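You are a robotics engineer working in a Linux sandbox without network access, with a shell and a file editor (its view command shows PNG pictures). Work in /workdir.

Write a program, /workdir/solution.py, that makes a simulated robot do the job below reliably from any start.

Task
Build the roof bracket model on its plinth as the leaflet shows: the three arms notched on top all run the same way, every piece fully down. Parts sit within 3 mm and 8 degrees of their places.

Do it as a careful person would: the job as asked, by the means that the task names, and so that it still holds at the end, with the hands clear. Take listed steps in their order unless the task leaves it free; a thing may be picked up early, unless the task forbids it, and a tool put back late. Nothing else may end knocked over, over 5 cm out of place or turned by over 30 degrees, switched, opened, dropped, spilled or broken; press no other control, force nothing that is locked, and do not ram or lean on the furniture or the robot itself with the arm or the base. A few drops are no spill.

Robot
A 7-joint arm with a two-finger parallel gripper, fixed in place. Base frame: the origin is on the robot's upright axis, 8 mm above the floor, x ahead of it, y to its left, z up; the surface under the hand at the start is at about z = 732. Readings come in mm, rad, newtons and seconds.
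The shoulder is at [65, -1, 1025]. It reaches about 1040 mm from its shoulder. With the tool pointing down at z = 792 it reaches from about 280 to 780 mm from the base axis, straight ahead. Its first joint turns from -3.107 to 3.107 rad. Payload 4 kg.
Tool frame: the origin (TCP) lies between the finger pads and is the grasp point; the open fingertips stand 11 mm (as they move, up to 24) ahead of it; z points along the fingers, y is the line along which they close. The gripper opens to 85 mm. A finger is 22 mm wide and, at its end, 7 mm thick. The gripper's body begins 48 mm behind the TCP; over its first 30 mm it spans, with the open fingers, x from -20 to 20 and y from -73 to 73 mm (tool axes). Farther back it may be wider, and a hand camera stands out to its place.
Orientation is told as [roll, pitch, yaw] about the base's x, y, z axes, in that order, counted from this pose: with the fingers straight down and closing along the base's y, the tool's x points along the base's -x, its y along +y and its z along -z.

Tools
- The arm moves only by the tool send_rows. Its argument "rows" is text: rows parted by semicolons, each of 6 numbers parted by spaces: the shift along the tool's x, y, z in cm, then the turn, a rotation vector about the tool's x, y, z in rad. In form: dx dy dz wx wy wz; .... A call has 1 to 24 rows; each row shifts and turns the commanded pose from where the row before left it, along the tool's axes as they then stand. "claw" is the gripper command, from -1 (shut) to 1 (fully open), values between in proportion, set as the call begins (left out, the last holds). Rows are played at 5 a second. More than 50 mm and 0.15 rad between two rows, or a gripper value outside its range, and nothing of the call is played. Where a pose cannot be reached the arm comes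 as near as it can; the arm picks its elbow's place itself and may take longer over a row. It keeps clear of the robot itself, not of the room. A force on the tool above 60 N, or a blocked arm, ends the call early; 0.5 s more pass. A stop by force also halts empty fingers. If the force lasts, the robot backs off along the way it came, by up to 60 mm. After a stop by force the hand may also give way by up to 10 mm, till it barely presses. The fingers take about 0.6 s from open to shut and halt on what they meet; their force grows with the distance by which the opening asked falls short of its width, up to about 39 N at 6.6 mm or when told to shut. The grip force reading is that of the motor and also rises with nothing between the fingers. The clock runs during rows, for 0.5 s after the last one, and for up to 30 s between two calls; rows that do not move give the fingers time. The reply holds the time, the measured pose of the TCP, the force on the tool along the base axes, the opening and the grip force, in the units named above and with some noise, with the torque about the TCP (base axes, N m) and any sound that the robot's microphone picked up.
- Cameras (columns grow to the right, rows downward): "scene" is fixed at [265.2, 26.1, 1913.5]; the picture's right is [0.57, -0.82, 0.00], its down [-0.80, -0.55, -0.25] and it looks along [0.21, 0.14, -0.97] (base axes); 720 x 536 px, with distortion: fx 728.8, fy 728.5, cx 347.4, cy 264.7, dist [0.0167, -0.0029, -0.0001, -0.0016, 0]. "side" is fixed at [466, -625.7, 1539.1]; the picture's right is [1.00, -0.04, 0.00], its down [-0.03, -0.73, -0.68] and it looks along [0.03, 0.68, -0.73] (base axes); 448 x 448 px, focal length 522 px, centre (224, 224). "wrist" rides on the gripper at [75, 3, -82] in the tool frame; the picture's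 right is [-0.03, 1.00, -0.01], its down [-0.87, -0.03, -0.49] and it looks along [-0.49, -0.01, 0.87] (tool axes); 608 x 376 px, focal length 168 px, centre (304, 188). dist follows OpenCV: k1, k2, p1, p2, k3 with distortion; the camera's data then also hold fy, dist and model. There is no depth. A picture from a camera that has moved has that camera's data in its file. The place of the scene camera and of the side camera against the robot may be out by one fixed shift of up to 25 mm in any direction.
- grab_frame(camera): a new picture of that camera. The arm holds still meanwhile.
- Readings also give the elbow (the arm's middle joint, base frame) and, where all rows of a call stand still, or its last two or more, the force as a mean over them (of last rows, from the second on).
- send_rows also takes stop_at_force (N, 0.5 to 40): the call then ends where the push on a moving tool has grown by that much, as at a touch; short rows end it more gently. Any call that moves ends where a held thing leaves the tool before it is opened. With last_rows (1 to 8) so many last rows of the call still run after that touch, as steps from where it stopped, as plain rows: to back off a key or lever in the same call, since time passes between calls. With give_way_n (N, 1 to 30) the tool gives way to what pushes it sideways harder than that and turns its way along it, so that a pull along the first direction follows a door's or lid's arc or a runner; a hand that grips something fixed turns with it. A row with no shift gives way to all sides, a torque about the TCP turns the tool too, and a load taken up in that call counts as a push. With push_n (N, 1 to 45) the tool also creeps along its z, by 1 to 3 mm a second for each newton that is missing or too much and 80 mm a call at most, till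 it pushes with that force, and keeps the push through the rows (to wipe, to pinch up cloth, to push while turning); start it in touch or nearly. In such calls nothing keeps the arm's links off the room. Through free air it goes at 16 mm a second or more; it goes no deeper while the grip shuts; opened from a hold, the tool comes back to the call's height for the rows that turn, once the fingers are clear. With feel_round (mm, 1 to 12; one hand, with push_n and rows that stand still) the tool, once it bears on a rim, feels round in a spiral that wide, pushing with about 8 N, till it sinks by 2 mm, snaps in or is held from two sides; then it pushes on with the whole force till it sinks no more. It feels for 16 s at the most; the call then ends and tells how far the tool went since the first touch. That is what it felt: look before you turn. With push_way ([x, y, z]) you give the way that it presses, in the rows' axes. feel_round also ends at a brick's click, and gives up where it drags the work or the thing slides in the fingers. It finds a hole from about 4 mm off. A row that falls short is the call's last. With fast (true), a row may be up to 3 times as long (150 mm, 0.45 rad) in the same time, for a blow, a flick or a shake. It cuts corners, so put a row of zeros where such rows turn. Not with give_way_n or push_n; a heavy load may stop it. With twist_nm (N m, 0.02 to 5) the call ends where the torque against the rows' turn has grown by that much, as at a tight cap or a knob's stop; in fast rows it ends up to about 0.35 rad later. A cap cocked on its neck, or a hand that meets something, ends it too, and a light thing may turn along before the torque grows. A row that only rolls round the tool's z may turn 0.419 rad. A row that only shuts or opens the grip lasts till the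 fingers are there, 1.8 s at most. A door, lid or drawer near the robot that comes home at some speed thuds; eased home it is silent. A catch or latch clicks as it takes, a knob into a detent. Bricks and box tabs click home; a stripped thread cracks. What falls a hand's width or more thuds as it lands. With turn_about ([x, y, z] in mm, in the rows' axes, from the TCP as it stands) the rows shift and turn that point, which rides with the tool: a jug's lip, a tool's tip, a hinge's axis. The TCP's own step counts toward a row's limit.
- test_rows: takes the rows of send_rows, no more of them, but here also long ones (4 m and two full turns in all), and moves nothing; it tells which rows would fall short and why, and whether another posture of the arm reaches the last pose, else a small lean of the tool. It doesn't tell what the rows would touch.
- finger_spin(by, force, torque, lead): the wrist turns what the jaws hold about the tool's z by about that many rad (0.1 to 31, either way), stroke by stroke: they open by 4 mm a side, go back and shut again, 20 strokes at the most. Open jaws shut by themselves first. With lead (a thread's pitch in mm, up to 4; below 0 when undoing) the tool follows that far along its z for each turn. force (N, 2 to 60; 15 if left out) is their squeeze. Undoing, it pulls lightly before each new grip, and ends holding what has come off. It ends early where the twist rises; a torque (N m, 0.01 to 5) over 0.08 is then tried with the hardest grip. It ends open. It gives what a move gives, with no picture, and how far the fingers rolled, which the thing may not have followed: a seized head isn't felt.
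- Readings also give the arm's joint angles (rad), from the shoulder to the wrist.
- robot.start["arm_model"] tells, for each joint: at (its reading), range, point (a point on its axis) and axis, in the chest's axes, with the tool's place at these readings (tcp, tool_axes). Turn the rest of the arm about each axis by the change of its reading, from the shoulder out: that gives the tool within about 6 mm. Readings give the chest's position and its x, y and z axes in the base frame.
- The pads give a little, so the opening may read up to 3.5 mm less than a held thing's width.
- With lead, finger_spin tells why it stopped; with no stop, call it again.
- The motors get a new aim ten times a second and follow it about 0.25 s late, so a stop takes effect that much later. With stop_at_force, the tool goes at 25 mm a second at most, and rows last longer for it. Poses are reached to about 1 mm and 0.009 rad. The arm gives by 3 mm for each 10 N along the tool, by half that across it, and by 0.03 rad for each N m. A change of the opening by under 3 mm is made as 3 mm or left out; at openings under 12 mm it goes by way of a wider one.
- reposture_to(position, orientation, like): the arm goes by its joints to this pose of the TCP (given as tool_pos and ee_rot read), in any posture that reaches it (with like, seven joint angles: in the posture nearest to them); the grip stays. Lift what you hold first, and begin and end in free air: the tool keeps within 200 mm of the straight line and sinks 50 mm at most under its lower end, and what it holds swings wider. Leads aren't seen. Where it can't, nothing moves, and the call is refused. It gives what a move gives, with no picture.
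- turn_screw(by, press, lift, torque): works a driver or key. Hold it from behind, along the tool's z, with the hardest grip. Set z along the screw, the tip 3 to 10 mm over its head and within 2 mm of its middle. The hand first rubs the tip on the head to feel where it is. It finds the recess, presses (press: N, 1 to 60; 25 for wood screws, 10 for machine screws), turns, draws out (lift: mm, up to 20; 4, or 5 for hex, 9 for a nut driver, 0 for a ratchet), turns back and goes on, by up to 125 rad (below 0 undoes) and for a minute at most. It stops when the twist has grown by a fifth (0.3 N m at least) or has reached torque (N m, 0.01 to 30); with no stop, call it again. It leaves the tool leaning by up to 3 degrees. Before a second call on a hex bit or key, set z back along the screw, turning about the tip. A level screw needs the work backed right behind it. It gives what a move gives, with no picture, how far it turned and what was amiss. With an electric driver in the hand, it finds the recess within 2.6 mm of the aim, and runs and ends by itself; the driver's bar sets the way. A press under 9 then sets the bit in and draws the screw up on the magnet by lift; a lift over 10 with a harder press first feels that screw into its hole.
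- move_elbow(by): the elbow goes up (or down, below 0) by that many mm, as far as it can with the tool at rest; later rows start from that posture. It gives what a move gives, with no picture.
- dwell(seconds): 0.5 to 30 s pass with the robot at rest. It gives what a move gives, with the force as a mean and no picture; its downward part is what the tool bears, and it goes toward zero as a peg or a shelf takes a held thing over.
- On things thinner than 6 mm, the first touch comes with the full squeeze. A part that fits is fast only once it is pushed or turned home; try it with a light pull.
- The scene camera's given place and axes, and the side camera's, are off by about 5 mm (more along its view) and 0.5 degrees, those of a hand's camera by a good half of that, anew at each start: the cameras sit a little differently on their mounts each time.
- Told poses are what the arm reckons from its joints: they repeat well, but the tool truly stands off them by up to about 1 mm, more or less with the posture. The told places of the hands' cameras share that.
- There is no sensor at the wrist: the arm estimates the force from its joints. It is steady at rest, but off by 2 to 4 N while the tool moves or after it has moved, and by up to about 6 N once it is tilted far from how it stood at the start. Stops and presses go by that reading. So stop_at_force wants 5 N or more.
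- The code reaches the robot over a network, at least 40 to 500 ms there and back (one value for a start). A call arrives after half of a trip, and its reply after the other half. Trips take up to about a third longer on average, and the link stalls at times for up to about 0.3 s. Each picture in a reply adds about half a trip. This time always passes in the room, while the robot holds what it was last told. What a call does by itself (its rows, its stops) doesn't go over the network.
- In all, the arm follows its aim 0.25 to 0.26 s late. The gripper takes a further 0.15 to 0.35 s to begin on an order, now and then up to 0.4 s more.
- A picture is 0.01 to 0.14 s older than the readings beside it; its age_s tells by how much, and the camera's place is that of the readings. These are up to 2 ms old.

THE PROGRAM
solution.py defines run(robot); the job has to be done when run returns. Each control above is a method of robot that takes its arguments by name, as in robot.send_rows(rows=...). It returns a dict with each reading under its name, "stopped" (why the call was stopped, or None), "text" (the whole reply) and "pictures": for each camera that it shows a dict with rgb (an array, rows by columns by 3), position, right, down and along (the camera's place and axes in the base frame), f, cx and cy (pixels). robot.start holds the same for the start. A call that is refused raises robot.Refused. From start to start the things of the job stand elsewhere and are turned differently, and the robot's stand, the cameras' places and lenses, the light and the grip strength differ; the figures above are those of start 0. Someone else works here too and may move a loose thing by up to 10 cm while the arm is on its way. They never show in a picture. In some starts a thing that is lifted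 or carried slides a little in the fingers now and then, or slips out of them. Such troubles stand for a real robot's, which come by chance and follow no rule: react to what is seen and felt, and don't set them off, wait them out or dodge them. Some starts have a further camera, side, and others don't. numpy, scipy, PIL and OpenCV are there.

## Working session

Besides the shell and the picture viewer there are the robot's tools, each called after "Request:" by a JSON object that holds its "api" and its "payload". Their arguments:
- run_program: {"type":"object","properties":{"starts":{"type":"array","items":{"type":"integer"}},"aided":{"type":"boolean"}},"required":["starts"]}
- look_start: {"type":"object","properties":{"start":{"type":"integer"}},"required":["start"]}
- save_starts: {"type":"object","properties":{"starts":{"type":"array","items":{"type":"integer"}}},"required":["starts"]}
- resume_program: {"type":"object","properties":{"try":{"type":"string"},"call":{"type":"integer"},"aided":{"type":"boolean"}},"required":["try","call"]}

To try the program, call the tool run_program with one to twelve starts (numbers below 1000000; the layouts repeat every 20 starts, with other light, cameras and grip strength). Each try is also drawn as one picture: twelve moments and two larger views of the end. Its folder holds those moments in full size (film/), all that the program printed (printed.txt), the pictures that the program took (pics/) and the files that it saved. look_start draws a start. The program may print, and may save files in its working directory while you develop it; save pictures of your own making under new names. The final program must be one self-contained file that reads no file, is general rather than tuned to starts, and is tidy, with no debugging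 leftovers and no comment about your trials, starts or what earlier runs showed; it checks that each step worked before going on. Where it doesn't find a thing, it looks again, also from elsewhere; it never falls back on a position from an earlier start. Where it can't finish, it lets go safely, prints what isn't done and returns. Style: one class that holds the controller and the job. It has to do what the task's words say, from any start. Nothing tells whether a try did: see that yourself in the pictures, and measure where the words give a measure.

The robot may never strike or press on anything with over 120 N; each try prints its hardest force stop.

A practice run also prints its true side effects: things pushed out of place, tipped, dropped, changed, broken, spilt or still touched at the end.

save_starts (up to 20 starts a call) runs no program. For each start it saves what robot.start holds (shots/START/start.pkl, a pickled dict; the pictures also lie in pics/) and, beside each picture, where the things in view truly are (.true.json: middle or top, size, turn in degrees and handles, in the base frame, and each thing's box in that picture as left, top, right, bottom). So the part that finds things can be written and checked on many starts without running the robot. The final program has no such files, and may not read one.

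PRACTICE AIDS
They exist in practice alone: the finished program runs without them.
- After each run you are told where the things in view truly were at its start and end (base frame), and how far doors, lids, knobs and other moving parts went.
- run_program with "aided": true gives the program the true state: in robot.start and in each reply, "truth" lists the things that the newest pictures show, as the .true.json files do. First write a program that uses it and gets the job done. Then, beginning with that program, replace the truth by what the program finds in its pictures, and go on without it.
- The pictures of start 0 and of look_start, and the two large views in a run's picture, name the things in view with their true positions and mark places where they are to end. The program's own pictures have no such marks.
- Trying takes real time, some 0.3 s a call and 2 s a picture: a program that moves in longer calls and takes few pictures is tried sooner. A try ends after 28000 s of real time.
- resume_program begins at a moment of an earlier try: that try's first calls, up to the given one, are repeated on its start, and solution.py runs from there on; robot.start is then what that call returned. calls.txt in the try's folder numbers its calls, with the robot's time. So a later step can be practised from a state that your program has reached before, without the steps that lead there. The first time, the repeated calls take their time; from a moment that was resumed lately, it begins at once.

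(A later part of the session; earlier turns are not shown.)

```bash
        for index in range(1, count):
            if stats[index, cv2.CC_STAT_AREA] < 30:
                continue
            spots = onto_level(view, np.argwhere(labels == index)[:, ::-1], self.table + 18)
            depth, height = (spots - eye) @ view.camera[:3, 2], eye[2] - self.table - 18
            areas = depth ** 3 / (height * view.focal ** 2)
            spot = np.average(spots, axis=0, weights=areas)
            if (least < areas.sum() < most and norm(spot[:2] - eye[:2]) < 1.3 * height
                    and norm(spot[:2] - self.shoulder[:2]) < 1000):
                found.append((areas.sum(), np.r_[spot[:2], self.table]))
        return [spot for _, spot in sorted(found, key=lambda pair: -pair[0])]

    def find_plinth(self, views, scales):
        """The best fit of the plinth in any of the views, with its scale and view, or None."""
        fits = []
        for view in views:
            labels, hand = colour_labels(view, self.table_colour), hand_mask(view)
            stone = ((labels == STONE) | (labels == BLUE)) & ~hand
            stone = cv2.blur(stone.astype(np.float32), (3, 3)) > 0.4
            core = cv2.blur(stone.astype(np.float32), (21, 21)) > 0.8
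            evidence = np.where(hand, 0, 2.0 * stone - 1).astype(np.float32)
            for spot, scale in product(self.patches(view, core, 3000, 32000), scales):
                shape = shape_of("plinth", scale)
                guesses = [pose(spot, yaw * UP) for yaw in np.arange(0, PI / 2, 0.08)]
                matches = match_outline(view, evidence, shape, guesses, 35)
                guess = max(matches, key=lambda match: match[0])[1]
                fit = fit_pose([(view, [])], shape, guess, (8, 8, 4, 1e-4, 1e-4, 0.1))
                if fit.support > 0.4 and fit.seen > 60:
                    fits.append(Record(**vars(fit), scale=scale, view=view))
        return max(fits, key=lambda fit: fit.score, default=None)

    def find_leaflet(self, views):
        """Places the leaflet where its drawings show as ink and its blanks as paper."""
        inks = []
        for view in views:
            grey = cv2.GaussianBlur(view.rgb.min(2).astype(np.float32), (0, 0), 1)
            paper = cv2.morphologyEx(grey, cv2.MORPH_CLOSE, np.ones((41, 41)))
            ink = np.clip(4 * (paper - grey) / (paper + 20) - 0.4, 0, 1) * ~hand_mask(view)
            inks.append(cv2.GaussianBlur(ink, (0, 0), 4))
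        marks = sheet_points(DRAWINGS + BLANKS)

        def best_of(spots, yaws):
            results = []
            for yaw in yaws:
                points = spots[:, None] + apply(spin(yaw), marks)
                ink = np.sqrt(0.05 + sum(sample(image, project(view, points))
                                         for view, image in zip(views, inks)))
                scores = ink[:, :len(DRAWINGS)].mean(1) - ink[:, len(DRAWINGS):].mean(1)
                results.append((scores.max(), yaw, spots[scores.argmax()]))
            return max(results, key=lambda result: result[0])

        bearing = self.to_polar(self.plinth.pose @ self.TOOL_DOWN)[0]
        behind = pose(np.r_[self.plinth.pose[:2, 3], self.table], bearing * UP)
        area = apply(behind, box(np.arange(0, 480, 12), np.arange(-380, 380, 12), [0]))
        _, yaw, spot = best_of(area, bearing + np.arange(-0.9, 0.9, 0.06))
        near = box(np.arange(-14, 15, 2), np.arange(-14, 15, 2), [0])
        score, yaw, spot = best_of(spot + near, yaw + np.arange(-0.07, 0.075, 0.01))
        self.leaflet_score = score
        return pose(spot, yaw * UP) if score > 0.15 else None

    def calibrate(self, views, reaches):
        """Fits the plinth's place and size and the camera's seat on the hand to all views."""
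        spread = np.array([20, 20, 15, 0.2, 0.06, 3, 3, 3, 0.005, 0.005, 0.005])
        for reach in reaches:
            rows, origin = [], self.plinth.pose[:3, 3]
            for view in views:
                edges = find_edges(view, self.shape("plinth"), self.plinth.pose, [], reach)
                if edges:
                    arms, slopes = edges.spots - origin, edges.slopes @ view.camera[:3, :3]
                    rows.append(np.c_[edges.slopes, np.cross(arms, edges.slopes)[:, 2],
                                      (arms * edges.slopes).sum(1), -slopes,
                                      np.cross(slopes, apply(inv(view.camera), edges.spots)),
                                      edges.miss, edges.weight])
            rows = np.vstack(rows)
            drift = np.r_[np.zeros(5), offset(np.eye(4), self.camera_fix)]
            step = robust_step(rows[:, :11], rows[:, 11], rows[:, 12], spread, drift, reach)
            self.plinth.pose = moved(self.plinth.pose, step[:3], step[3] * UP)
            self.scale *= 1 + step[4]
            self.camera_fix = self.camera_fix @ pose(step[5:8], step[8:])
            for view in views:
                view.camera = view.told @ self.camera_fix
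        self.table = self.plinth.pose[2, 3]

    def recognise(self, view, labels, hidden, colour, spot):
        """The piece of that colour, lying on any face, that explains the picture near a spot."""
        evidence = np.select([hidden, labels == colour, (labels > 0) & (labels < STONE)],
                             [0, 1, -0.3], -1).astype(np.float32)
        distance = norm(spot - view.camera[:3, 3])
        guesses = []
        for kind in [kind for kind in COLOUR if COLOUR[kind] == colour]:
            shape = self.shape(kind)
            for turn in resting_turns(kind):
                period = symmetry(kind) if norm(turn) in (0, PI) else 2 * PI
                count = int(period / min(0.27, 8 / shape.radius)) + 1
                poses = [resting_pose(shape, turn, period * i / count, spot) for i in range(count)]
                matches = match_outline(view, evidence, shape, poses, 10 + shape.radius / 2)
                covers = np.array([cover for cover, _ in matches])
                peaks = (covers >= np.roll(covers, 1)) & (covers >= np.roll(covers, -1))
                peaks |= kind == "column" and not any(turn)
                guesses += [Record(kind=kind, cover=covers[i], pose=matches[i][1], tipped=any(turn))
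                            for i in np.flatnonzero(peaks)]
        most = max(guess.cover for guess in guesses)
        guesses = [guess for guess in guesses
                   if guess.cover > (0.85 if guess.tipped else 0.7) * most > 0]
        guesses.sort(key=lambda guess: (guess.tipped, -guess.cover))
        sights, best = [(view, self.blockers(view))], None
        for guess in guesses[:24]:
            fit = fit_pose(sights, self.shape(guess.kind), guess.pose,
                           (5, 5, 0.3, 0.002, 0.002, 0.3), (3, 2, 1.5, 1.5))
            merit = fit.score / fit.seen + 0.5 * guess.cover / most - 0.06 * guess.tipped
            if fit.support > 0.45 and (best is None or merit > best.merit):
                best = Record(kind=guess.kind, pose=fit.pose, merit=merit, range=distance,
                              view=view, support=fit.support)
        return best

    def showing(self, view, labels, hidden, piece):
        """The share of a piece that is in view, and the share of that which has its colour."""
        shape = self.shape(piece.kind)
        pixels = project(view, apply(piece.pose, shape.middle + 0.9 * (shape.skin - shape.middle)))
        share = sample((~hidden).astype(np.float32), pixels[None]).mean()
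        region = silhouette(view, shape.solids, piece.pose) & ~hidden
        return share, (labels[region] == COLOUR[piece.kind]).sum() / max(region.sum(), 1)

    def update_table(self, view):
        """Brings the list of loose pieces up to date with a picture."""
        labels, hidden = colour_labels(view, self.table_colour), hand_mask(view)
        for piece in self.model():
            if self.showing(view, labels, hidden, piece)[0] > 0:
                hidden |= silhouette(view, self.shape(piece.kind).solids, piece.pose, 2)
        for shares in DRAWINGS:
            corners = sheet_points(shares + box((-0.1, 0.1), (-0.12, 0.17), [0])[:, :2])
            if apply(inv(view.camera) @ self.leaflet, corners)[:, 2].min() > 10:
                hidden |= silhouette(view, [corners], self.leaflet)
        unexplained = np.where(hidden, 0, labels)

        def keep(piece):
            self.loose.append(piece)
            unexplained[silhouette(view, self.shape(piece.kind).solids, piece.pose, 3)] = 0

        known, self.loose = self.loose, []
        for piece in known:
            share, coloured = self.showing(view, labels, hidden, piece)
            spot = np.r_[self.middle(piece)[:2], self.table]
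            line = spot - view.camera[:3, 3]
            if share < 0.02:
                self.loose.append(piece)
            elif share < 0.5 or norm(line[:2]) > -1.3 * line[2]:
                keep(piece)
            elif coloured > 0.4:
                if norm(line) < max(self.CLOSE_RANGE, 0.9 * piece.range):
                    fresh = self.recognise(view, labels, hidden, COLOUR[piece.kind], spot)
                    if fresh and (share > 0.85 or family(fresh.kind) == family(piece.kind)):
                        piece = fresh
                keep(piece)
        for colour in (RED, GREEN, BLUE, ORANGE):
            tried = []
            while spots := [spot for spot in self.patches(view, unexplained == colour, 350, 22000)
                            if all(norm(spot - other) > 3 for other in tried)]:
                tried.append(spots[0])
                piece = self.recognise(view, unexplained, hidden, colour, spots[0])
                if piece:
                    share, coloured = self.showing(view, labels, hidden, piece)
                    alone = all(norm(self.middle(piece) - self.middle(other)) > 18
                                for other in self.loose)
                    if share > 0.8 and coloured > 0.55 and alone:
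                        keep(piece)

    def look_at(self, spot, distance=170.0, unlike=()):
        """Takes a picture of a spot from a clear pose, turned away from the given poses."""
        points, options = self.surroundings(), []
        bearing, _, _, roll_now, _, _ = self.to_polar(moved(self.aim, spot - self.aim[:3, 3]))
        for extra, lean, roll in product((0, 50, 110), (0, -0.3, -0.55, 0.3),
                                         np.linspace(-2.4, 2.4, 9)):
            tool = self.from_polar(bearing, 0, 0, roll, 0, lean)
            sight = apply(tool @ self.mount, (0, -0.15 * (distance + extra), distance + extra))
            tool = moved(tool, spot - sight)
            alike = sum(max(0, 1.2 - norm(offset(tool, other)[3:])) for other in unlike)
            options.append((extra / 25 + 4 * abs(lean) + abs(roll - roll_now) / 3 + 4 * alike, tool))
        for _, tool in sorted(options, key=lambda option: option[0]):
            if self.clearance(tool, self.width, points) > 12:
                self.travel(tool)
                return self.look()
        raise RuntimeError("the camera can't get a view of a piece")

    def survey(self):
        """Finds the plinth, the leaflet and the pieces, and calibrates the hand camera."""
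        views = []
        for radius, side in ((530, 1), (600, -1), (430, 1)):
            views += self.sweep(radius, side)
            self.measure_table_colour(views[2])
            found = self.find_plinth(views, (0.9, 0.95, 1.0, 1.05, 1.1))
            if found:
                self.plinth, self.scale = Record(kind="plinth", pose=found.pose), found.scale
                self.calibrate([found.view], (3, 2))
                self.calibrate(views, (9, 7, 5, 3, 2))
                self.leaflet = self.find_leaflet(views)
                if self.leaflet is not None:
                    break
        else:
            raise RuntimeError("the plinth and the leaflet were not both found")
        self.set_opening(FULL_OPEN)
        close, centre = [], self.plinth.pose[:3, 3]
        bearing, points = self.to_polar(self.plinth.pose @ self.TOOL_DOWN)[0], self.surroundings()
        for roll, height, aside, *lean in ((2.3, 170, 60, 0, 0), (1.5, 115, 0, 0.3, 0),
                                           (0.8, 105, -40, 0, 0), (0, 115, 0, -0.3, 0),
                                           (-0.8, 105, 40, 0, 0), (-1.5, 115, 0, 0.3, 0),
                                           (-2.3, 170, -60, 0, 0)):
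            tool = self.from_polar(bearing, 0, 0, roll, *lean)
            tool = self.into_reach(moved(tool, centre - apply(tool, (15, aside, height))))
            if self.clearance(tool, FULL_OPEN, points) > 25:
                self.travel(tool)
                close.append(self.look())
        self.calibrate(views + close, (9, 7, 5, 3, 2, 1.5, 1.5))
        for view in views + close:
            self.update_table(view)
        corners = self.obstacles(self.model() + self.loose)
        corners = corners[corners[:, 2] < self.table + 10, :2]
        self.table_outline = ConvexHull(corners).equations

    # ------------------------------------------------------------ picking

    def grips(self, piece, to_build):
        """Ways to grip a piece where it lies, easiest first.

        Grips to build with keep the fingers off the slot or crossing that takes the piece.
        """
        kind, holds = piece.kind, []
        if is_bar(kind):
            span = HALF_LENGTH[family(kind)] - 25
            spots = (-26, 26) if to_build else np.linspace(-span, span, 7)
            holds = [(1, 20, (x, 0, 23 if to_build else 14), abs(x) / 100) for x in spots]
        elif kind == "column":
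            holds = [(axis, 44, (0, 0, 30), 0) for axis in (0, 1)]
        elif kind == "cap":
            holds = [(axis, 54, np.roll((0, x), 1 - axis).tolist() + [15], 0)
                     for axis in (0, 1) for x in (-5, 5)]
        elif kind == "block":
            holds = [(1, 32, (0, 0, 14), 0)]
            holds += [] if to_build else [(0, 32, (0, y, 12), 1) for y in (-5, 5)]
        pitches = np.arange(-3, 4) * 0.14 if to_build else np.arange(-9, 10) * PI / 28
        rolls = (0,) if to_build else np.arange(-4, 5) * 0.1
        options = []
        for (axis, width, spot, cost), way in product(holds, (0, PI)):
            closing, width = piece.pose[:3, axis], width * self.scale
            if abs(closing[2]) > 0.3:
                continue
            yaw = np.arctan2(closing[1], closing[0]) + PI / 2 + way
            above = pose(apply(piece.pose, np.array(spot) * self.scale), yaw * UP) @ self.TOOL_DOWN
            for pitch, roll in product(pitches, rolls):
                depth = 8 - 8 * min(abs(pitch), 0.5) - (width / 2 + 10) * abs(roll)
                tool = (above @ pose(turn=(0, pitch, 0)) @ pose(turn=(roll, 0, 0))
                        @ pose((0, 0, depth - tip_ahead(width))))
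                arm = self.posture(tool)
                if arm:
                    options.append(Record(tool=tool, width=width, grip=inv(tool) @ piece.pose,
                                          cost=cost + 5 * abs(pitch) + 15 * abs(roll) + arm.strain,
                                          kind=kind))
        return sorted(options, key=lambda option: option.cost)

    def free_grips(self, grips, points):
        """Those of the grips that the hand has room for, each with the opening to come with."""
        for grip in grips:
            for spare in (18, 8):
                grip.opening = grip.width + spare
                if all(self.clearance(grip.tool @ pose((0, 0, -back)), width, points) > 2
                       for back, width in ((0, grip.opening), (0, grip.width), (30, grip.opening))):
                    yield grip
                    break

    def seat_for(self, grip, places, points):
        """The place and the pose on it that suit a piece so gripped best, or None."""
        options = []
        for place, turn in product(places, np.arange(0, 6, symmetry(grip.kind))):
            tool = self.plinth.pose @ place.pose @ spin(turn) @ inv(grip.grip)
            if all(self.clearance(moved(tool, rise * UP), grip.width + 8, points) > 0.5
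                   for rise in (0, 45)):
                options.append((self.posture(tool).strain, place, turn))
        return min(options, key=lambda option: option[0])[1:] if options else None

    def building_grip(self, piece, places, around, on_model):
        """A grip that takes an upright piece straight to one of the places, or None."""
        if tilt_of(piece.pose) > 0.2:
            return None
        return next((grip for grip in self.free_grips(self.grips(piece, True), around)
                     if self.seat_for(grip, places, on_model)), None)

    def hover(self, grip):
        return self.into_reach(grip.tool @ pose((-12, 0, -65)))

    def pick(self, piece, grip):
        """Looks at the piece once more from above it and lifts it. False if it lay otherwise."""
        self.set_opening(grip.opening)
        self.travel(self.hover(grip))
        view = self.look()
        self.update_table(view)
        twins = [(other, other.pose @ spin(turn)) for other in self.loose
                 if other.view is view and other.kind == piece.kind
                 for turn in np.arange(0, 6, symmetry(piece.kind))]
        for other, where in twins:
            change = offset(piece.pose, where)
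            if norm(change[:3]) < 12 and norm(change[3:]) < 0.3:
                break
        else:
            self.loose = [other for other in self.loose if other is not piece]
            return False
        tool = where @ inv(grip.grip)
        if self.clearance(tool, grip.opening, self.surroundings(but=other)) < 0.5:
            return False
        self.move(tool @ pose((0, 0, -32)))
        if not self.lower(tool, -tool[:3, 2], (6, 0), 9):
            self.move(self.hover(grip))
            raise RuntimeError(f"the fingers met something above the {piece.kind}")
        self.set_opening(0)
        self.loose.remove(other)
        if abs(self.width - grip.width) > 5:
            self.set_opening(grip.opening)
            self.move(self.hover(grip))
            self.update_table(self.look())
            raise RuntimeError(f"the fingers did not close on the {piece.kind}")
        self.held = Record(kind=piece.kind, width=self.width,
                           grip=self.squared(piece.kind, inv(self.tool) @ where))
        self.move(self.into_reach(moved(self.aim, 50 * UP)), step=20)
        return True

    def squared(self, kind, grip):
        """A piece's pose in the tool frame once the pads have centred and squared it."""
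        if kind != "column":
            axis = grip[:3, np.abs(grip[1, :3]).argmax()]
            grip = moved(grip, turn=np.cross(axis * np.sign(axis[1]), (0, 1, 0)))
        return moved(grip, (0, -apply(grip, self.shape(kind).middle)[1], 0))

    def lower(self, goal, back, gaps, force):
        """Nears a pose in stages, each making up for what friction left of the one before."""
        lag = np.zeros(6)
        for gap in gaps:
            stage = moved(goal, gap * back + lag[:3], lag[3:])
            if not self.move(stage, step=5, rest=1, stop_at_force=force):
                return False
            lag = np.clip(offset(self.tool, stage), -1.5, 1.5)
        return True

    def release(self, spare):
        width, self.held = self.held.width, None
        self.set_opening(width + spare)
        self.move(self.into_reach(self.aim @ pose((0, 0, -25))), step=10)
        self.move(self.into_reach(moved(self.aim, 35 * UP)))

    def free_spots(self, near):
        """Spots of the table within easy reach and away from the model, nearest first."""
        spots = [np.r_[self.shoulder[:2], self.table] + radius * heading(bearing)
                 for radius in range(360, 661, 30) for bearing in np.arange(-PI, PI, 30 / radius)]
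        spots = [spot for spot in spots if norm(spot - self.plinth.pose[:3, 3]) > 205
                 and (self.table_outline @ np.r_[spot[:2], 1]).max() < -25]
        return sorted(spots, key=lambda spot: norm(spot - near))

    def parking(self, grip, start, points):
        """A tool pose that sets a piece so gripped down in the open, more upright if it can."""
        shape, low = self.shape(grip.kind), points[points[:, 2] < self.table + 40]
        tilt = tilt_of(start @ grip.grip)
        lies = [pose(turn=turn) @ spin(twin) for turn in resting_turns(grip.kind)
                if not any(turn) or norm(turn) < tilt - 0.3
                for twin in np.arange(0, 6 if any(turn) else 1, symmetry(grip.kind))]
        for lie in lies:
            turn = offset(np.eye(4), lie)[3:]
            trial = resting_pose(shape, turn, 0, np.zeros(3)) @ inv(grip.grip)
            corners = np.vstack([box(*zip(*each)) for each in hand_boxes(grip.width + 12, 5)])
            if trial[2, 2] > -0.45 or apply(trial, corners)[:, 2].min() < 1:
                continue
            for spot in self.free_spots(start[:3, 3]):
                if norm(low[:, :2] - spot[:2], axis=1).min() < 55:
                    continue
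                options = []
                for yaw in np.arange(0, 2 * PI, PI / 8):
                    where = resting_pose(shape, turn, yaw, spot)
                    tool = where @ inv(grip.grip)
                    outline = np.c_[apply(where, shape.corners)[:, :2], np.ones(len(shape.corners))]
                    arm = self.posture(tool)
                    if (arm and (outline @ self.table_outline.T).max() < 0
                            and box_distance(apply(inv(where), low), shape.low, shape.high) > 30):
                        options.append((arm.strain + norm(offset(start, tool)[3:]) / 5, tool))
                for _, tool in sorted(options, key=lambda option: option[0])[:4]:
                    ends = [self.into_reach(moved(end, 50 * UP)) for end in (start, tool)]
                    if (self.clearance(tool, grip.width + 12, points) > 0.5
                            and self.route(*ends, grip.width, grip, points)):
                        return tool
        return None

    def set_down(self):
        """Puts the held piece down on a free spot of the table."""
        tool = self.parking(self.held, self.aim, self.surroundings())
        if tool is None:
            raise RuntimeError(f"there is no free spot for the {self.held.kind}")
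        self.travel(self.into_reach(moved(tool, 50 * UP)))
        if self.move(moved(tool, 6 * UP), step=5, stop_at_force=8):
            self.move(moved(tool, -8 * UP), step=1.2, stop_at_force=6)
        self.loose.append(Record(kind=self.held.kind, pose=tool @ self.held.grip,
                                 range=np.inf, view=None))
        self.release(12)
        self.update_table(self.look())

    def shift_piece(self, piece):
        """Moves a piece that is tipped, far off or hemmed in to where it is easy to take."""
        points = self.surroundings(but=piece)
        for grip in self.free_grips(self.grips(piece, False), points):
            if self.parking(grip, grip.tool, points) is not None:
                if self.pick(piece, grip):
                    self.set_down()
                return
        raise RuntimeError(f"the hand can't get at the {piece.kind}")

    # ------------------------------------------------------------ building

    def plan_places(self):
        """Lists the leaflet's steps, with each piece's pose on the plinth."""
        steps = [[("column", 0, 0, SEAT["plinth"])], [("cap", 0, 0, SEAT["plinth"] + SEAT["column"])]]
        level = SEAT["plinth"] + SEAT["column"] + SEAT["cap"]
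        for tier in HALF_LENGTH:
            steps += [[("lower " + tier, 0, 0, level)], [("upper " + tier, PI / 2, 0, level)]]
            if tier in PEG_AT:
                level += SEAT[tier]
                steps.append([("block", i * PI / 2, PEG_AT[tier], level) for i in range(4)])
                level += SEAT["block"]
        self.places = [Record(step=number, kind=kind, piece=None,
                              pose=spin(yaw) @ pose(self.scale * np.array([out, 0, height])))
                       for number, step in enumerate(steps) for kind, yaw, out, height in step]

    def bearers(self, place):
        """The pieces that carry and guide the piece at a place."""
        back = 2 if place.kind == "block" or "upper" in place.kind else 1
        return [other.piece for other in self.places
                if place.step - back <= other.step < place.step] or [self.plinth]

    def seat_pose(self, place):
        """Where a piece has to go, given how the pieces under it really sit."""
        nominal = self.plinth.pose @ place.pose
        under = [inv(nominal) @ piece.pose for piece in self.bearers(place)]
        if place.kind == "block":
            arm = max(under, key=lambda each: abs(each[0, 0]))
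            peg = apply(arm, (np.sign(arm[0, 0]) * norm(place.pose[:2, 3]), 0, 28))
            shift, yaw = peg[:2], wrap(yaw_of(arm), PI)
        elif len(under) < 4:
            shift, yaw = apply(under[0], 30 * UP)[:2], wrap(yaw_of(under[0]), PI / 2)
            play = 0.04 if place.kind == "cap" else 0.008
            yaw -= np.clip(yaw, -play, play)
        else:
            spots = np.array([apply(each, 18 * UP) for each in under[:4]])
            spots = spots[np.argsort(spots[:, 0])]
            shift = np.array([spots[1:3, 0].mean(), spots[[0, 3], 1].mean()])
            yaw = np.arctan2(*(spots[3] - spots[0])[1::-1])
        if "upper" in place.kind:
            notch = apply(under[-1], 20 * UP)
            shift = np.array([notch[0], (notch[1] + shift[1]) / 2])
        return nominal @ pose(np.r_[shift, 0], yaw * UP)

    def measure_bearers(self, place, views):
        for piece in self.bearers(place):
            sights = [(view, self.blockers(view, but=piece)) for view in views]
            fit = fit_pose(sights, self.shape(piece.kind), piece.pose,
                           (0.5, 0.5, 0.02, 1e-4, 1e-4, 0.02), (2.5, 2, 1.5, 1.5))
            if fit.support > 0.35:
                piece.pose = fit.pose

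    def measure_held(self, view):
        held = self.held
        fit = fit_pose([(view, [])], self.shape(held.kind), view.tool @ held.grip,
                       (2, 0.3, 0.3, 0.003, 0.01, 0.05 if held.kind == "column" else 0.005),
                       axes=view.tool[:3, :3])
        held.grip = inv(view.tool) @ fit.pose

    def put_on(self, places):
        """Carries the held piece to the model, lines it up, lowers it home and lets go."""
        kind = self.held.kind
        choice = self.seat_for(self.held, places, self.surroundings())
        if choice is None:
            raise RuntimeError(f"the {kind} can't be put on as it is held")
        place, turn = choice

        def goal():
            return self.seat_pose(place) @ spin(turn) @ inv(self.held.grip)

        depth = self.scale * (14 if "upper" in kind else 7 if kind == "block" else 12)
        above = moved(goal(), (depth + (36 if "upper" in kind else 25)) * UP)
        points, views = self.surroundings(), []
        shifts = [(-10, 32, 0), (-10, -32, 0)] if is_bar(kind) else [(-35, 0, 0), (0, 45, 0)]
        asides = [moved(above, above[:3, :3] @ shift * (1, 1, 0)) for shift in shifts]
        self.travel(next((tool for tool in asides
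                          if self.clearance(tool, self.width, points, self.held) > 6), above))
        for stage in (None, depth + 8):
            if stage:
                self.move(moved(goal(), (above[2, 3] - goal()[2, 3]) * UP))
                if not self.lower(goal(), UP, (stage,), 7):
                    raise RuntimeError(f"the {kind} met something above its place")
            views.append(self.look())
            self.measure_held(views[-1])
            self.measure_bearers(place, views)
        tool = goal()
        if self.lower(tool, UP, (depth + 5.5, depth + 3, depth + 1), 7):
            end = 0.5 if kind == "block" else -4
            self.move(moved(self.aim, (end - depth - 1) * UP), step=1, stop_at_force=6)
        gap = self.tool[2, 3] - tool[2, 3]
        if gap > 2.5:
            self.move(moved(self.aim, 30 * UP), step=10)
            raise RuntimeError(f"the {kind} stuck {gap:.0f} mm above its seat")
        place.piece = Record(kind=kind, pose=self.seat_pose(place))
        self.release(8)
        self.inspect(place)

    def inspect(self, place):
        view = self.look()
        piece = place.piece
        fit = fit_pose([(view, self.blockers(view, but=piece))], self.shape(piece.kind), piece.pose,
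                       (1.5, 1.5, 0.02, 1e-4, 1e-4, 0.05))
        piece.pose = fit.pose

    def make_room(self):
        """Shifts one piece that the growing model would put out of the hand's way."""
        blocks = sorted((piece for piece in self.loose if piece.kind == "block"),
                        key=lambda piece: apart(piece.pose, self.plinth.pose))
        waiting = [place for place in self.places if not place.piece]
        pairs = list(zip(blocks, [place for place in waiting if place.kind == "block"]))
        pairs += [(piece, place) for piece in self.loose for place in waiting
                  if is_bar(piece.kind) and place.kind == "upper " + family(piece.kind)]
        for piece, place in pairs:
            if place.step <= waiting[0].step + 1 or apart(piece.pose, self.plinth.pose) > 200:
                continue
            future = [Record(kind=other.kind, pose=self.plinth.pose @ other.pose)
                      for other in self.places if other.step <= place.step and other is not place]
            points = self.obstacles([self.plinth] + future)
            if next(self.free_grips(self.grips(piece, True), points), None) is None:
                self.shift_piece(piece)
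                return True
        return False

    def search(self, kind):
        for radius, side in ((530, 1), (600, -1), (430, 1)):
            for view in self.sweep(radius, side):
                self.update_table(view)
                if self.candidates(kind):
                    return
        raise RuntimeError(f"no {kind} was found")

    def candidates(self, kind):
        """Loose pieces that are or may be of a kind, the likeliest and nearest to the model first."""
        pieces = [piece for piece in self.loose if piece.kind == kind
                  or family(piece.kind) == family(kind) and piece.range > self.CLOSE_RANGE]
        return sorted(pieces, key=lambda piece: (piece.kind != kind,
                                                 apart(piece.pose, self.plinth.pose)))

    def advance(self):
        """Does the next thing that the model needs."""
        waiting = [place for place in self.places if not place.piece]
        places = [place for place in waiting if place.step == waiting[0].step]
        kind = places[0].kind
        if self.held:
            self.set_down()
        elif not self.candidates(kind):
            self.search(kind)
        elif not self.make_room():
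            piece = self.candidates(kind)[0]
            around = self.surroundings(but=piece)
            grip = self.building_grip(piece, places, around, self.obstacles(self.model()))
            if piece.kind != kind or (grip is None and piece.range > self.CLOSE_RANGE):
                self.update_table(self.look_at(self.middle(piece)))
                piece.range = self.CLOSE_RANGE
            elif grip is None:
                self.shift_piece(piece)
            elif self.pick(piece, grip):
                self.put_on(places)

    def run(self):
        self.survey()
        self.plan_places()
        setbacks = 0
        for _ in range(60):
            if all(place.piece for place in self.places) or setbacks > 3:
                break
            try:
                self.advance()
            except RuntimeError as trouble:
                setbacks += 1
                print(f"Setback: {trouble}.")
        print("Missing:", [place.kind for place in self.places if not place.piece])


def run(robot):
    Builder(robot).run()
E
cat > t1.py <<'E'
import pickle,sys,time
exec(open('p1.py').read()+open('p2.py').read())
tiles=[]
for s in map(int,sys.argv[1:]):
    pics=pickle.load(open(f'runs/009_start{s}/pics.pkl','rb'));it=iter(pics)
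    rb=Record(start=pickle.load(open(f'shots/{s}/start.pkl','rb')),grab_frame=lambda camera:{'pictures':{'wrist':next(it)}})
    b=Builder(rb);views=[]
    for p in pics: b.tool=p['pose'];b.width=p['width'];views.append(b.look())
    th=pics[0]['truth'];t0=time.time()
    b.measure_table_colour(views[2]);f=b.find_plinth(views,(0.9, 0.95, 1.0, 1.05, 1.1))
    b.plinth,b.scale=Record(kind='plinth',pose=f.pose),f.scale;b.calibrate([f.view],(3,2));b.calibrate(views,(9,7,5,3,2));t1=time.time()
    b.leaflet=b.find_leaflet(views);t2=time.time()
    print(s,b.table_colour,round(f.support,2),b.plinth.pose[:3,3].round(1),th[0]['centre'][:2],th[0]['foot_top_z'][0],round(b.scale*248,1),th[-1]['size'][0],'leaf',round(b.leaflet_score,2))
    for v in views:b.update_table(v)
    o=[]
    for p in b.loose:
        t=min(th,key=lambda t:norm(t['centre']-b.middle(p)));d=norm(t['centre']-b.middle(p));dy=np.degrees(wrap(yaw_of(p.pose)-np.radians(t['yaw']),symmetry(p.kind)))
        ok=all(w in t['name'] for w in p.kind.split()) and d<5 and abs(dy)<10 and tilt_of(p.pose)<.1
        if not ok:o.append(f"{p.kind}/{t['name']} d{d:.0f} y{dy:.0f} t{tilt_of(p.pose):.1f} s{p.support:.2f}")
    print('  ',len(b.loose),o,'minsup',round(min(p.support for p in b.loose),2),np.diff([t0,t1,t2,time.time()]).round(1))
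    for v in views[1:4]:
        im=v.rgb[...,::-1].copy();im[hand_mask(v)]+=np.uint8([40,0,40])
        for P,c in [(apply(b.leaflet,sheet_points(DRAWINGS)),(255,255,0)),(apply(b.leaflet,sheet_points(BLANKS+[(u,w) for u in np.linspace(0,1,20) for w in(0,1)]+[(w,u) for u in np.linspace(0,1,20) for w in(0,1)])),(255,0,255))]:
            for u in project(v,P):cv2.circle(im,tuple(np.clip(u,-999,999).astype(int).tolist()),2,c,-1)
        for p in b.loose+[b.plinth]:
            e=find_edges(v,b.shape(p.kind),p.pose,[],2)
            if e:
                u=project(v,e.spots).round().astype(int);im[u[:,1],u[:,0]]=(255,255,0)
        tiles.append(im)
cv2.imwrite('v/a.png',np.vstack([np.hstack(tiles[i:i+3]) for i in range(0,min(9,len(tiles)),3)]))
E
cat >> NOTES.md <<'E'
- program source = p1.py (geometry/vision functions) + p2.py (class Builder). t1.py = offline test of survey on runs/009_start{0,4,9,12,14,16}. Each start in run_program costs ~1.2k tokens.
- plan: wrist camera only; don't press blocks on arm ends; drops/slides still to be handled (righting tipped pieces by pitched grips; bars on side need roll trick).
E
python3 t1.py 0 4 14 9 12 16
```

```text
0 [184. 152. 117.] 0.78 [480.2 167.1 734.5] [481.0, 167.0] 732.0 233.6 235.0 leaf 0.61
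   17 ['upper beam/small bearing block d413 y52 t0.0 s0.50', 'upper beam/lower roof beam d372 y-44 t0.0 s0.45', 'block/small bearing block d9 y1 t3.1 s0.70'] minsup 0.45 [ 1.   0.5 18.1]
4 [183.  160.  116.5] 0.74 [419.1 259.5 743.7] [419.0, 259.0] 738.0 231.9 235.0 leaf 0.62
   16 ['upper beam/large cap block d122 y42 t0.0 s0.74', 'column/model column d5 y4 t0.0 s0.79', 'lower short/lower short arm d5 y-0 t0.0 s0.77', 'upper short/upper short arm d5 y-1 t0.0 s0.90', 'upper beam/lower roof beam d5 y0 t0.0 s0.96', 'lower long/lower long arm d5 y0 t0.0 s0.88', 'upper long/upper long arm d5 y1 t0.0 s0.75'] minsup 0.69 [ 0.9  0.4 17.8]
14 [133. 120.  82.] 0.75 [549.9 206.  738.4] [548.0, 208.0] 744.0 245.2 247.0 leaf 0.63
   15 ['lower short/lower short arm d6 y-0 t0.0 s0.68', 'block/small bearing block d8 y-1 t0.0 s0.75', 'lower long/lower long arm d6 y0 t0.0 s0.85', 'upper short/upper short arm d6 y0 t0.0 s0.76', 'block/small bearing block d7 y-1 t0.0 s0.73', 'block/small bearing block d7 y1 t0.0 s0.84', 'block/small bearing block d7 y1 t0.0 s0.83', 'upper long/upper long arm d7 y-1 t0.0 s0.69', 'block/small bearing block d6 y-1 t0.0 s0.79', 'upper beam/small bearing block d101 y0 t0.0 s0.82', 'lower beam/lower roof beam d7 y0 t0.0 s0.81', 'cap/large cap block d7 y-0 t0.0 s0.76', 'block/small bearing block d7 y0 t0.0 s0.74', 'block/small bearing block d7 y-1 t0.0 s0.93', 'block/small bearing block d7 y0 t0.0 s0.81'] minsup 0.68 [ 0.8  0.5 10. ]
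9 [221. 196. 185.] 0.83 [430.2 -99.  736.5] [429.0, -96.0] 733.0 233.0 244.0 leaf 0.52
   17 ['upper beam/lower long arm d283 y89 t0.0 s0.48', 'block/small bearing block d5 y-2 t0.0 s0.71', 'block/small bearing block d6 y-0 t0.0 s0.82', 'lower beam/lower roof beam d9 y0 t0.0 s0.83', 'lower long/lower long arm d11 y0 t0.0 s0.85', 'block/small bearing block d8 y0 t0.0 s0.94', 'upper short/upper short arm d7 y-0 t0.0 s0.82', 'block/small bearing block d6 y-0 t0.0 s0.81', 'block/small bearing block d8 y-0 t0.0 s0.89', 'block/small bearing block d6 y-1 t0.0 s0.91', 'block/small bearing block d7 y-0 t0.0 s0.91', 'upper beam/large cap block d260 y-89 t0.0 s0.86'] minsup 0.48 [ 1.1  0.5 11. ]
12 [124. 121. 101.] 0.42 [ 89.  141.8 743.3] [545.0, 251.0] 747.0 260.8 267.0 leaf 0.44
   16 ['block/small bearing block d7 y0 t1.1 s0.88', 'block/small bearing block d7 y-0 t0.0 s0.75', 'upper beam/small bearing block d49 y-62 t0.0 s0.80', 'lower beam/lower roof beam d5 y-0 t0.0 s0.78', 'column/model column d6 y4 t0.0 s0.71', 'block/small bearing block d5 y1 t0.0 s0.78', 'upper long/upper long arm d8 y0 t0.0 s0.82', 'block/small bearing block d8 y1 t0.0 s0.81', 'block/small bearing block d6 y-0 t0.0 s0.78', 'lower long/lower long arm d5 y0 t0.0 s0.81', 'block/small bearing block d6 y0 t0.0 s0.76'] minsup 0.6 [ 0.7  0.5 12.6]
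16 [137.5 131.   92. ] 0.78 [506.1 264.5 729.8] [504.0, 264.0] 730.0 266.1 267.0 leaf 0.55
   16 ['upper beam/small bearing block d118 y-68 t0.0 s0.65', 'lower long/lower long arm d5 y0 t0.0 s0.65'] minsup 0.6 [ 0.8  0.4 12.1]
```

View /workdir/v/a.png

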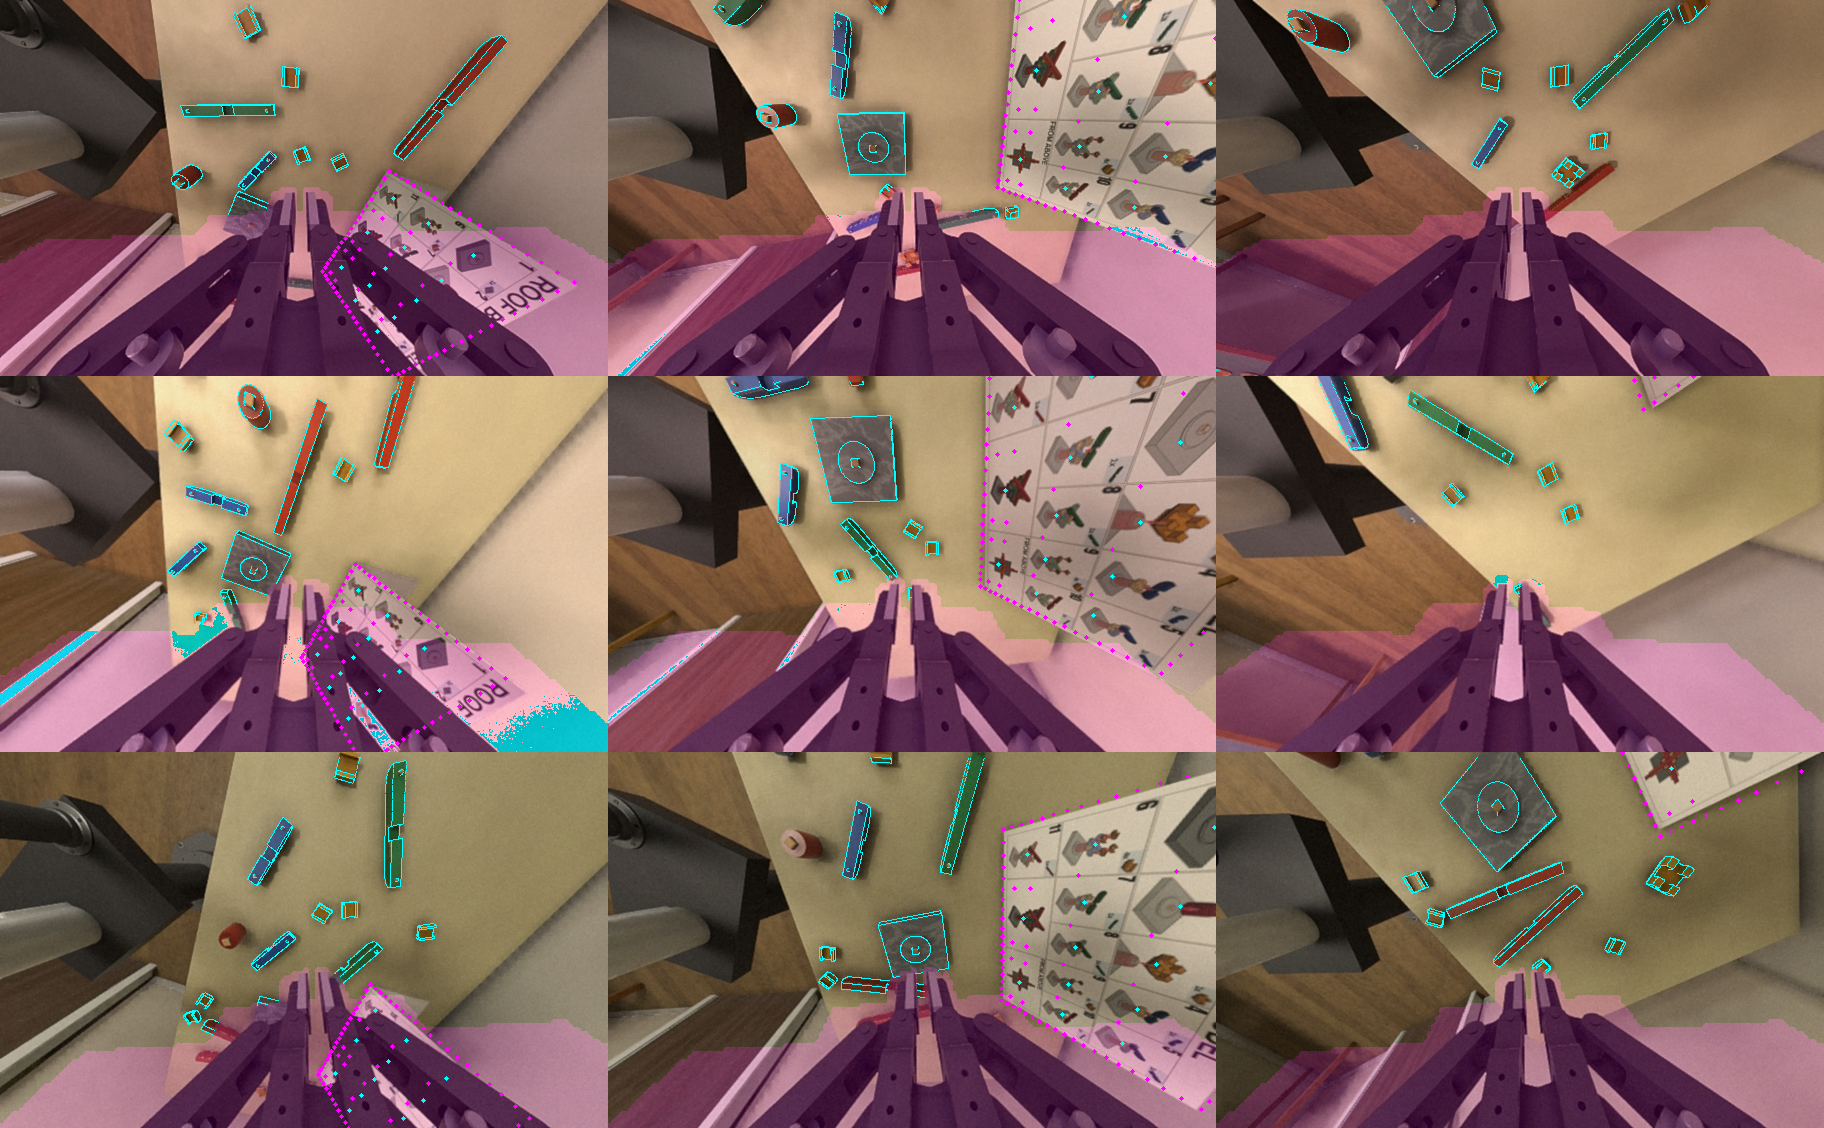

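```bash
cd /workdir && ls && wc p1.py p2.py
```

```text
geo1.py
geo2.py
geo3.py
m.py
mont.py
p1.py
p2.py
pics
runs
shots
show.py
show2.py
show3.py
solution.py
start0
t1.py
v
vis0.py
xlib.py
  422  2517 18315 p1.py
  829  4755 43861 p2.py
 1251  7272 62176 total
```

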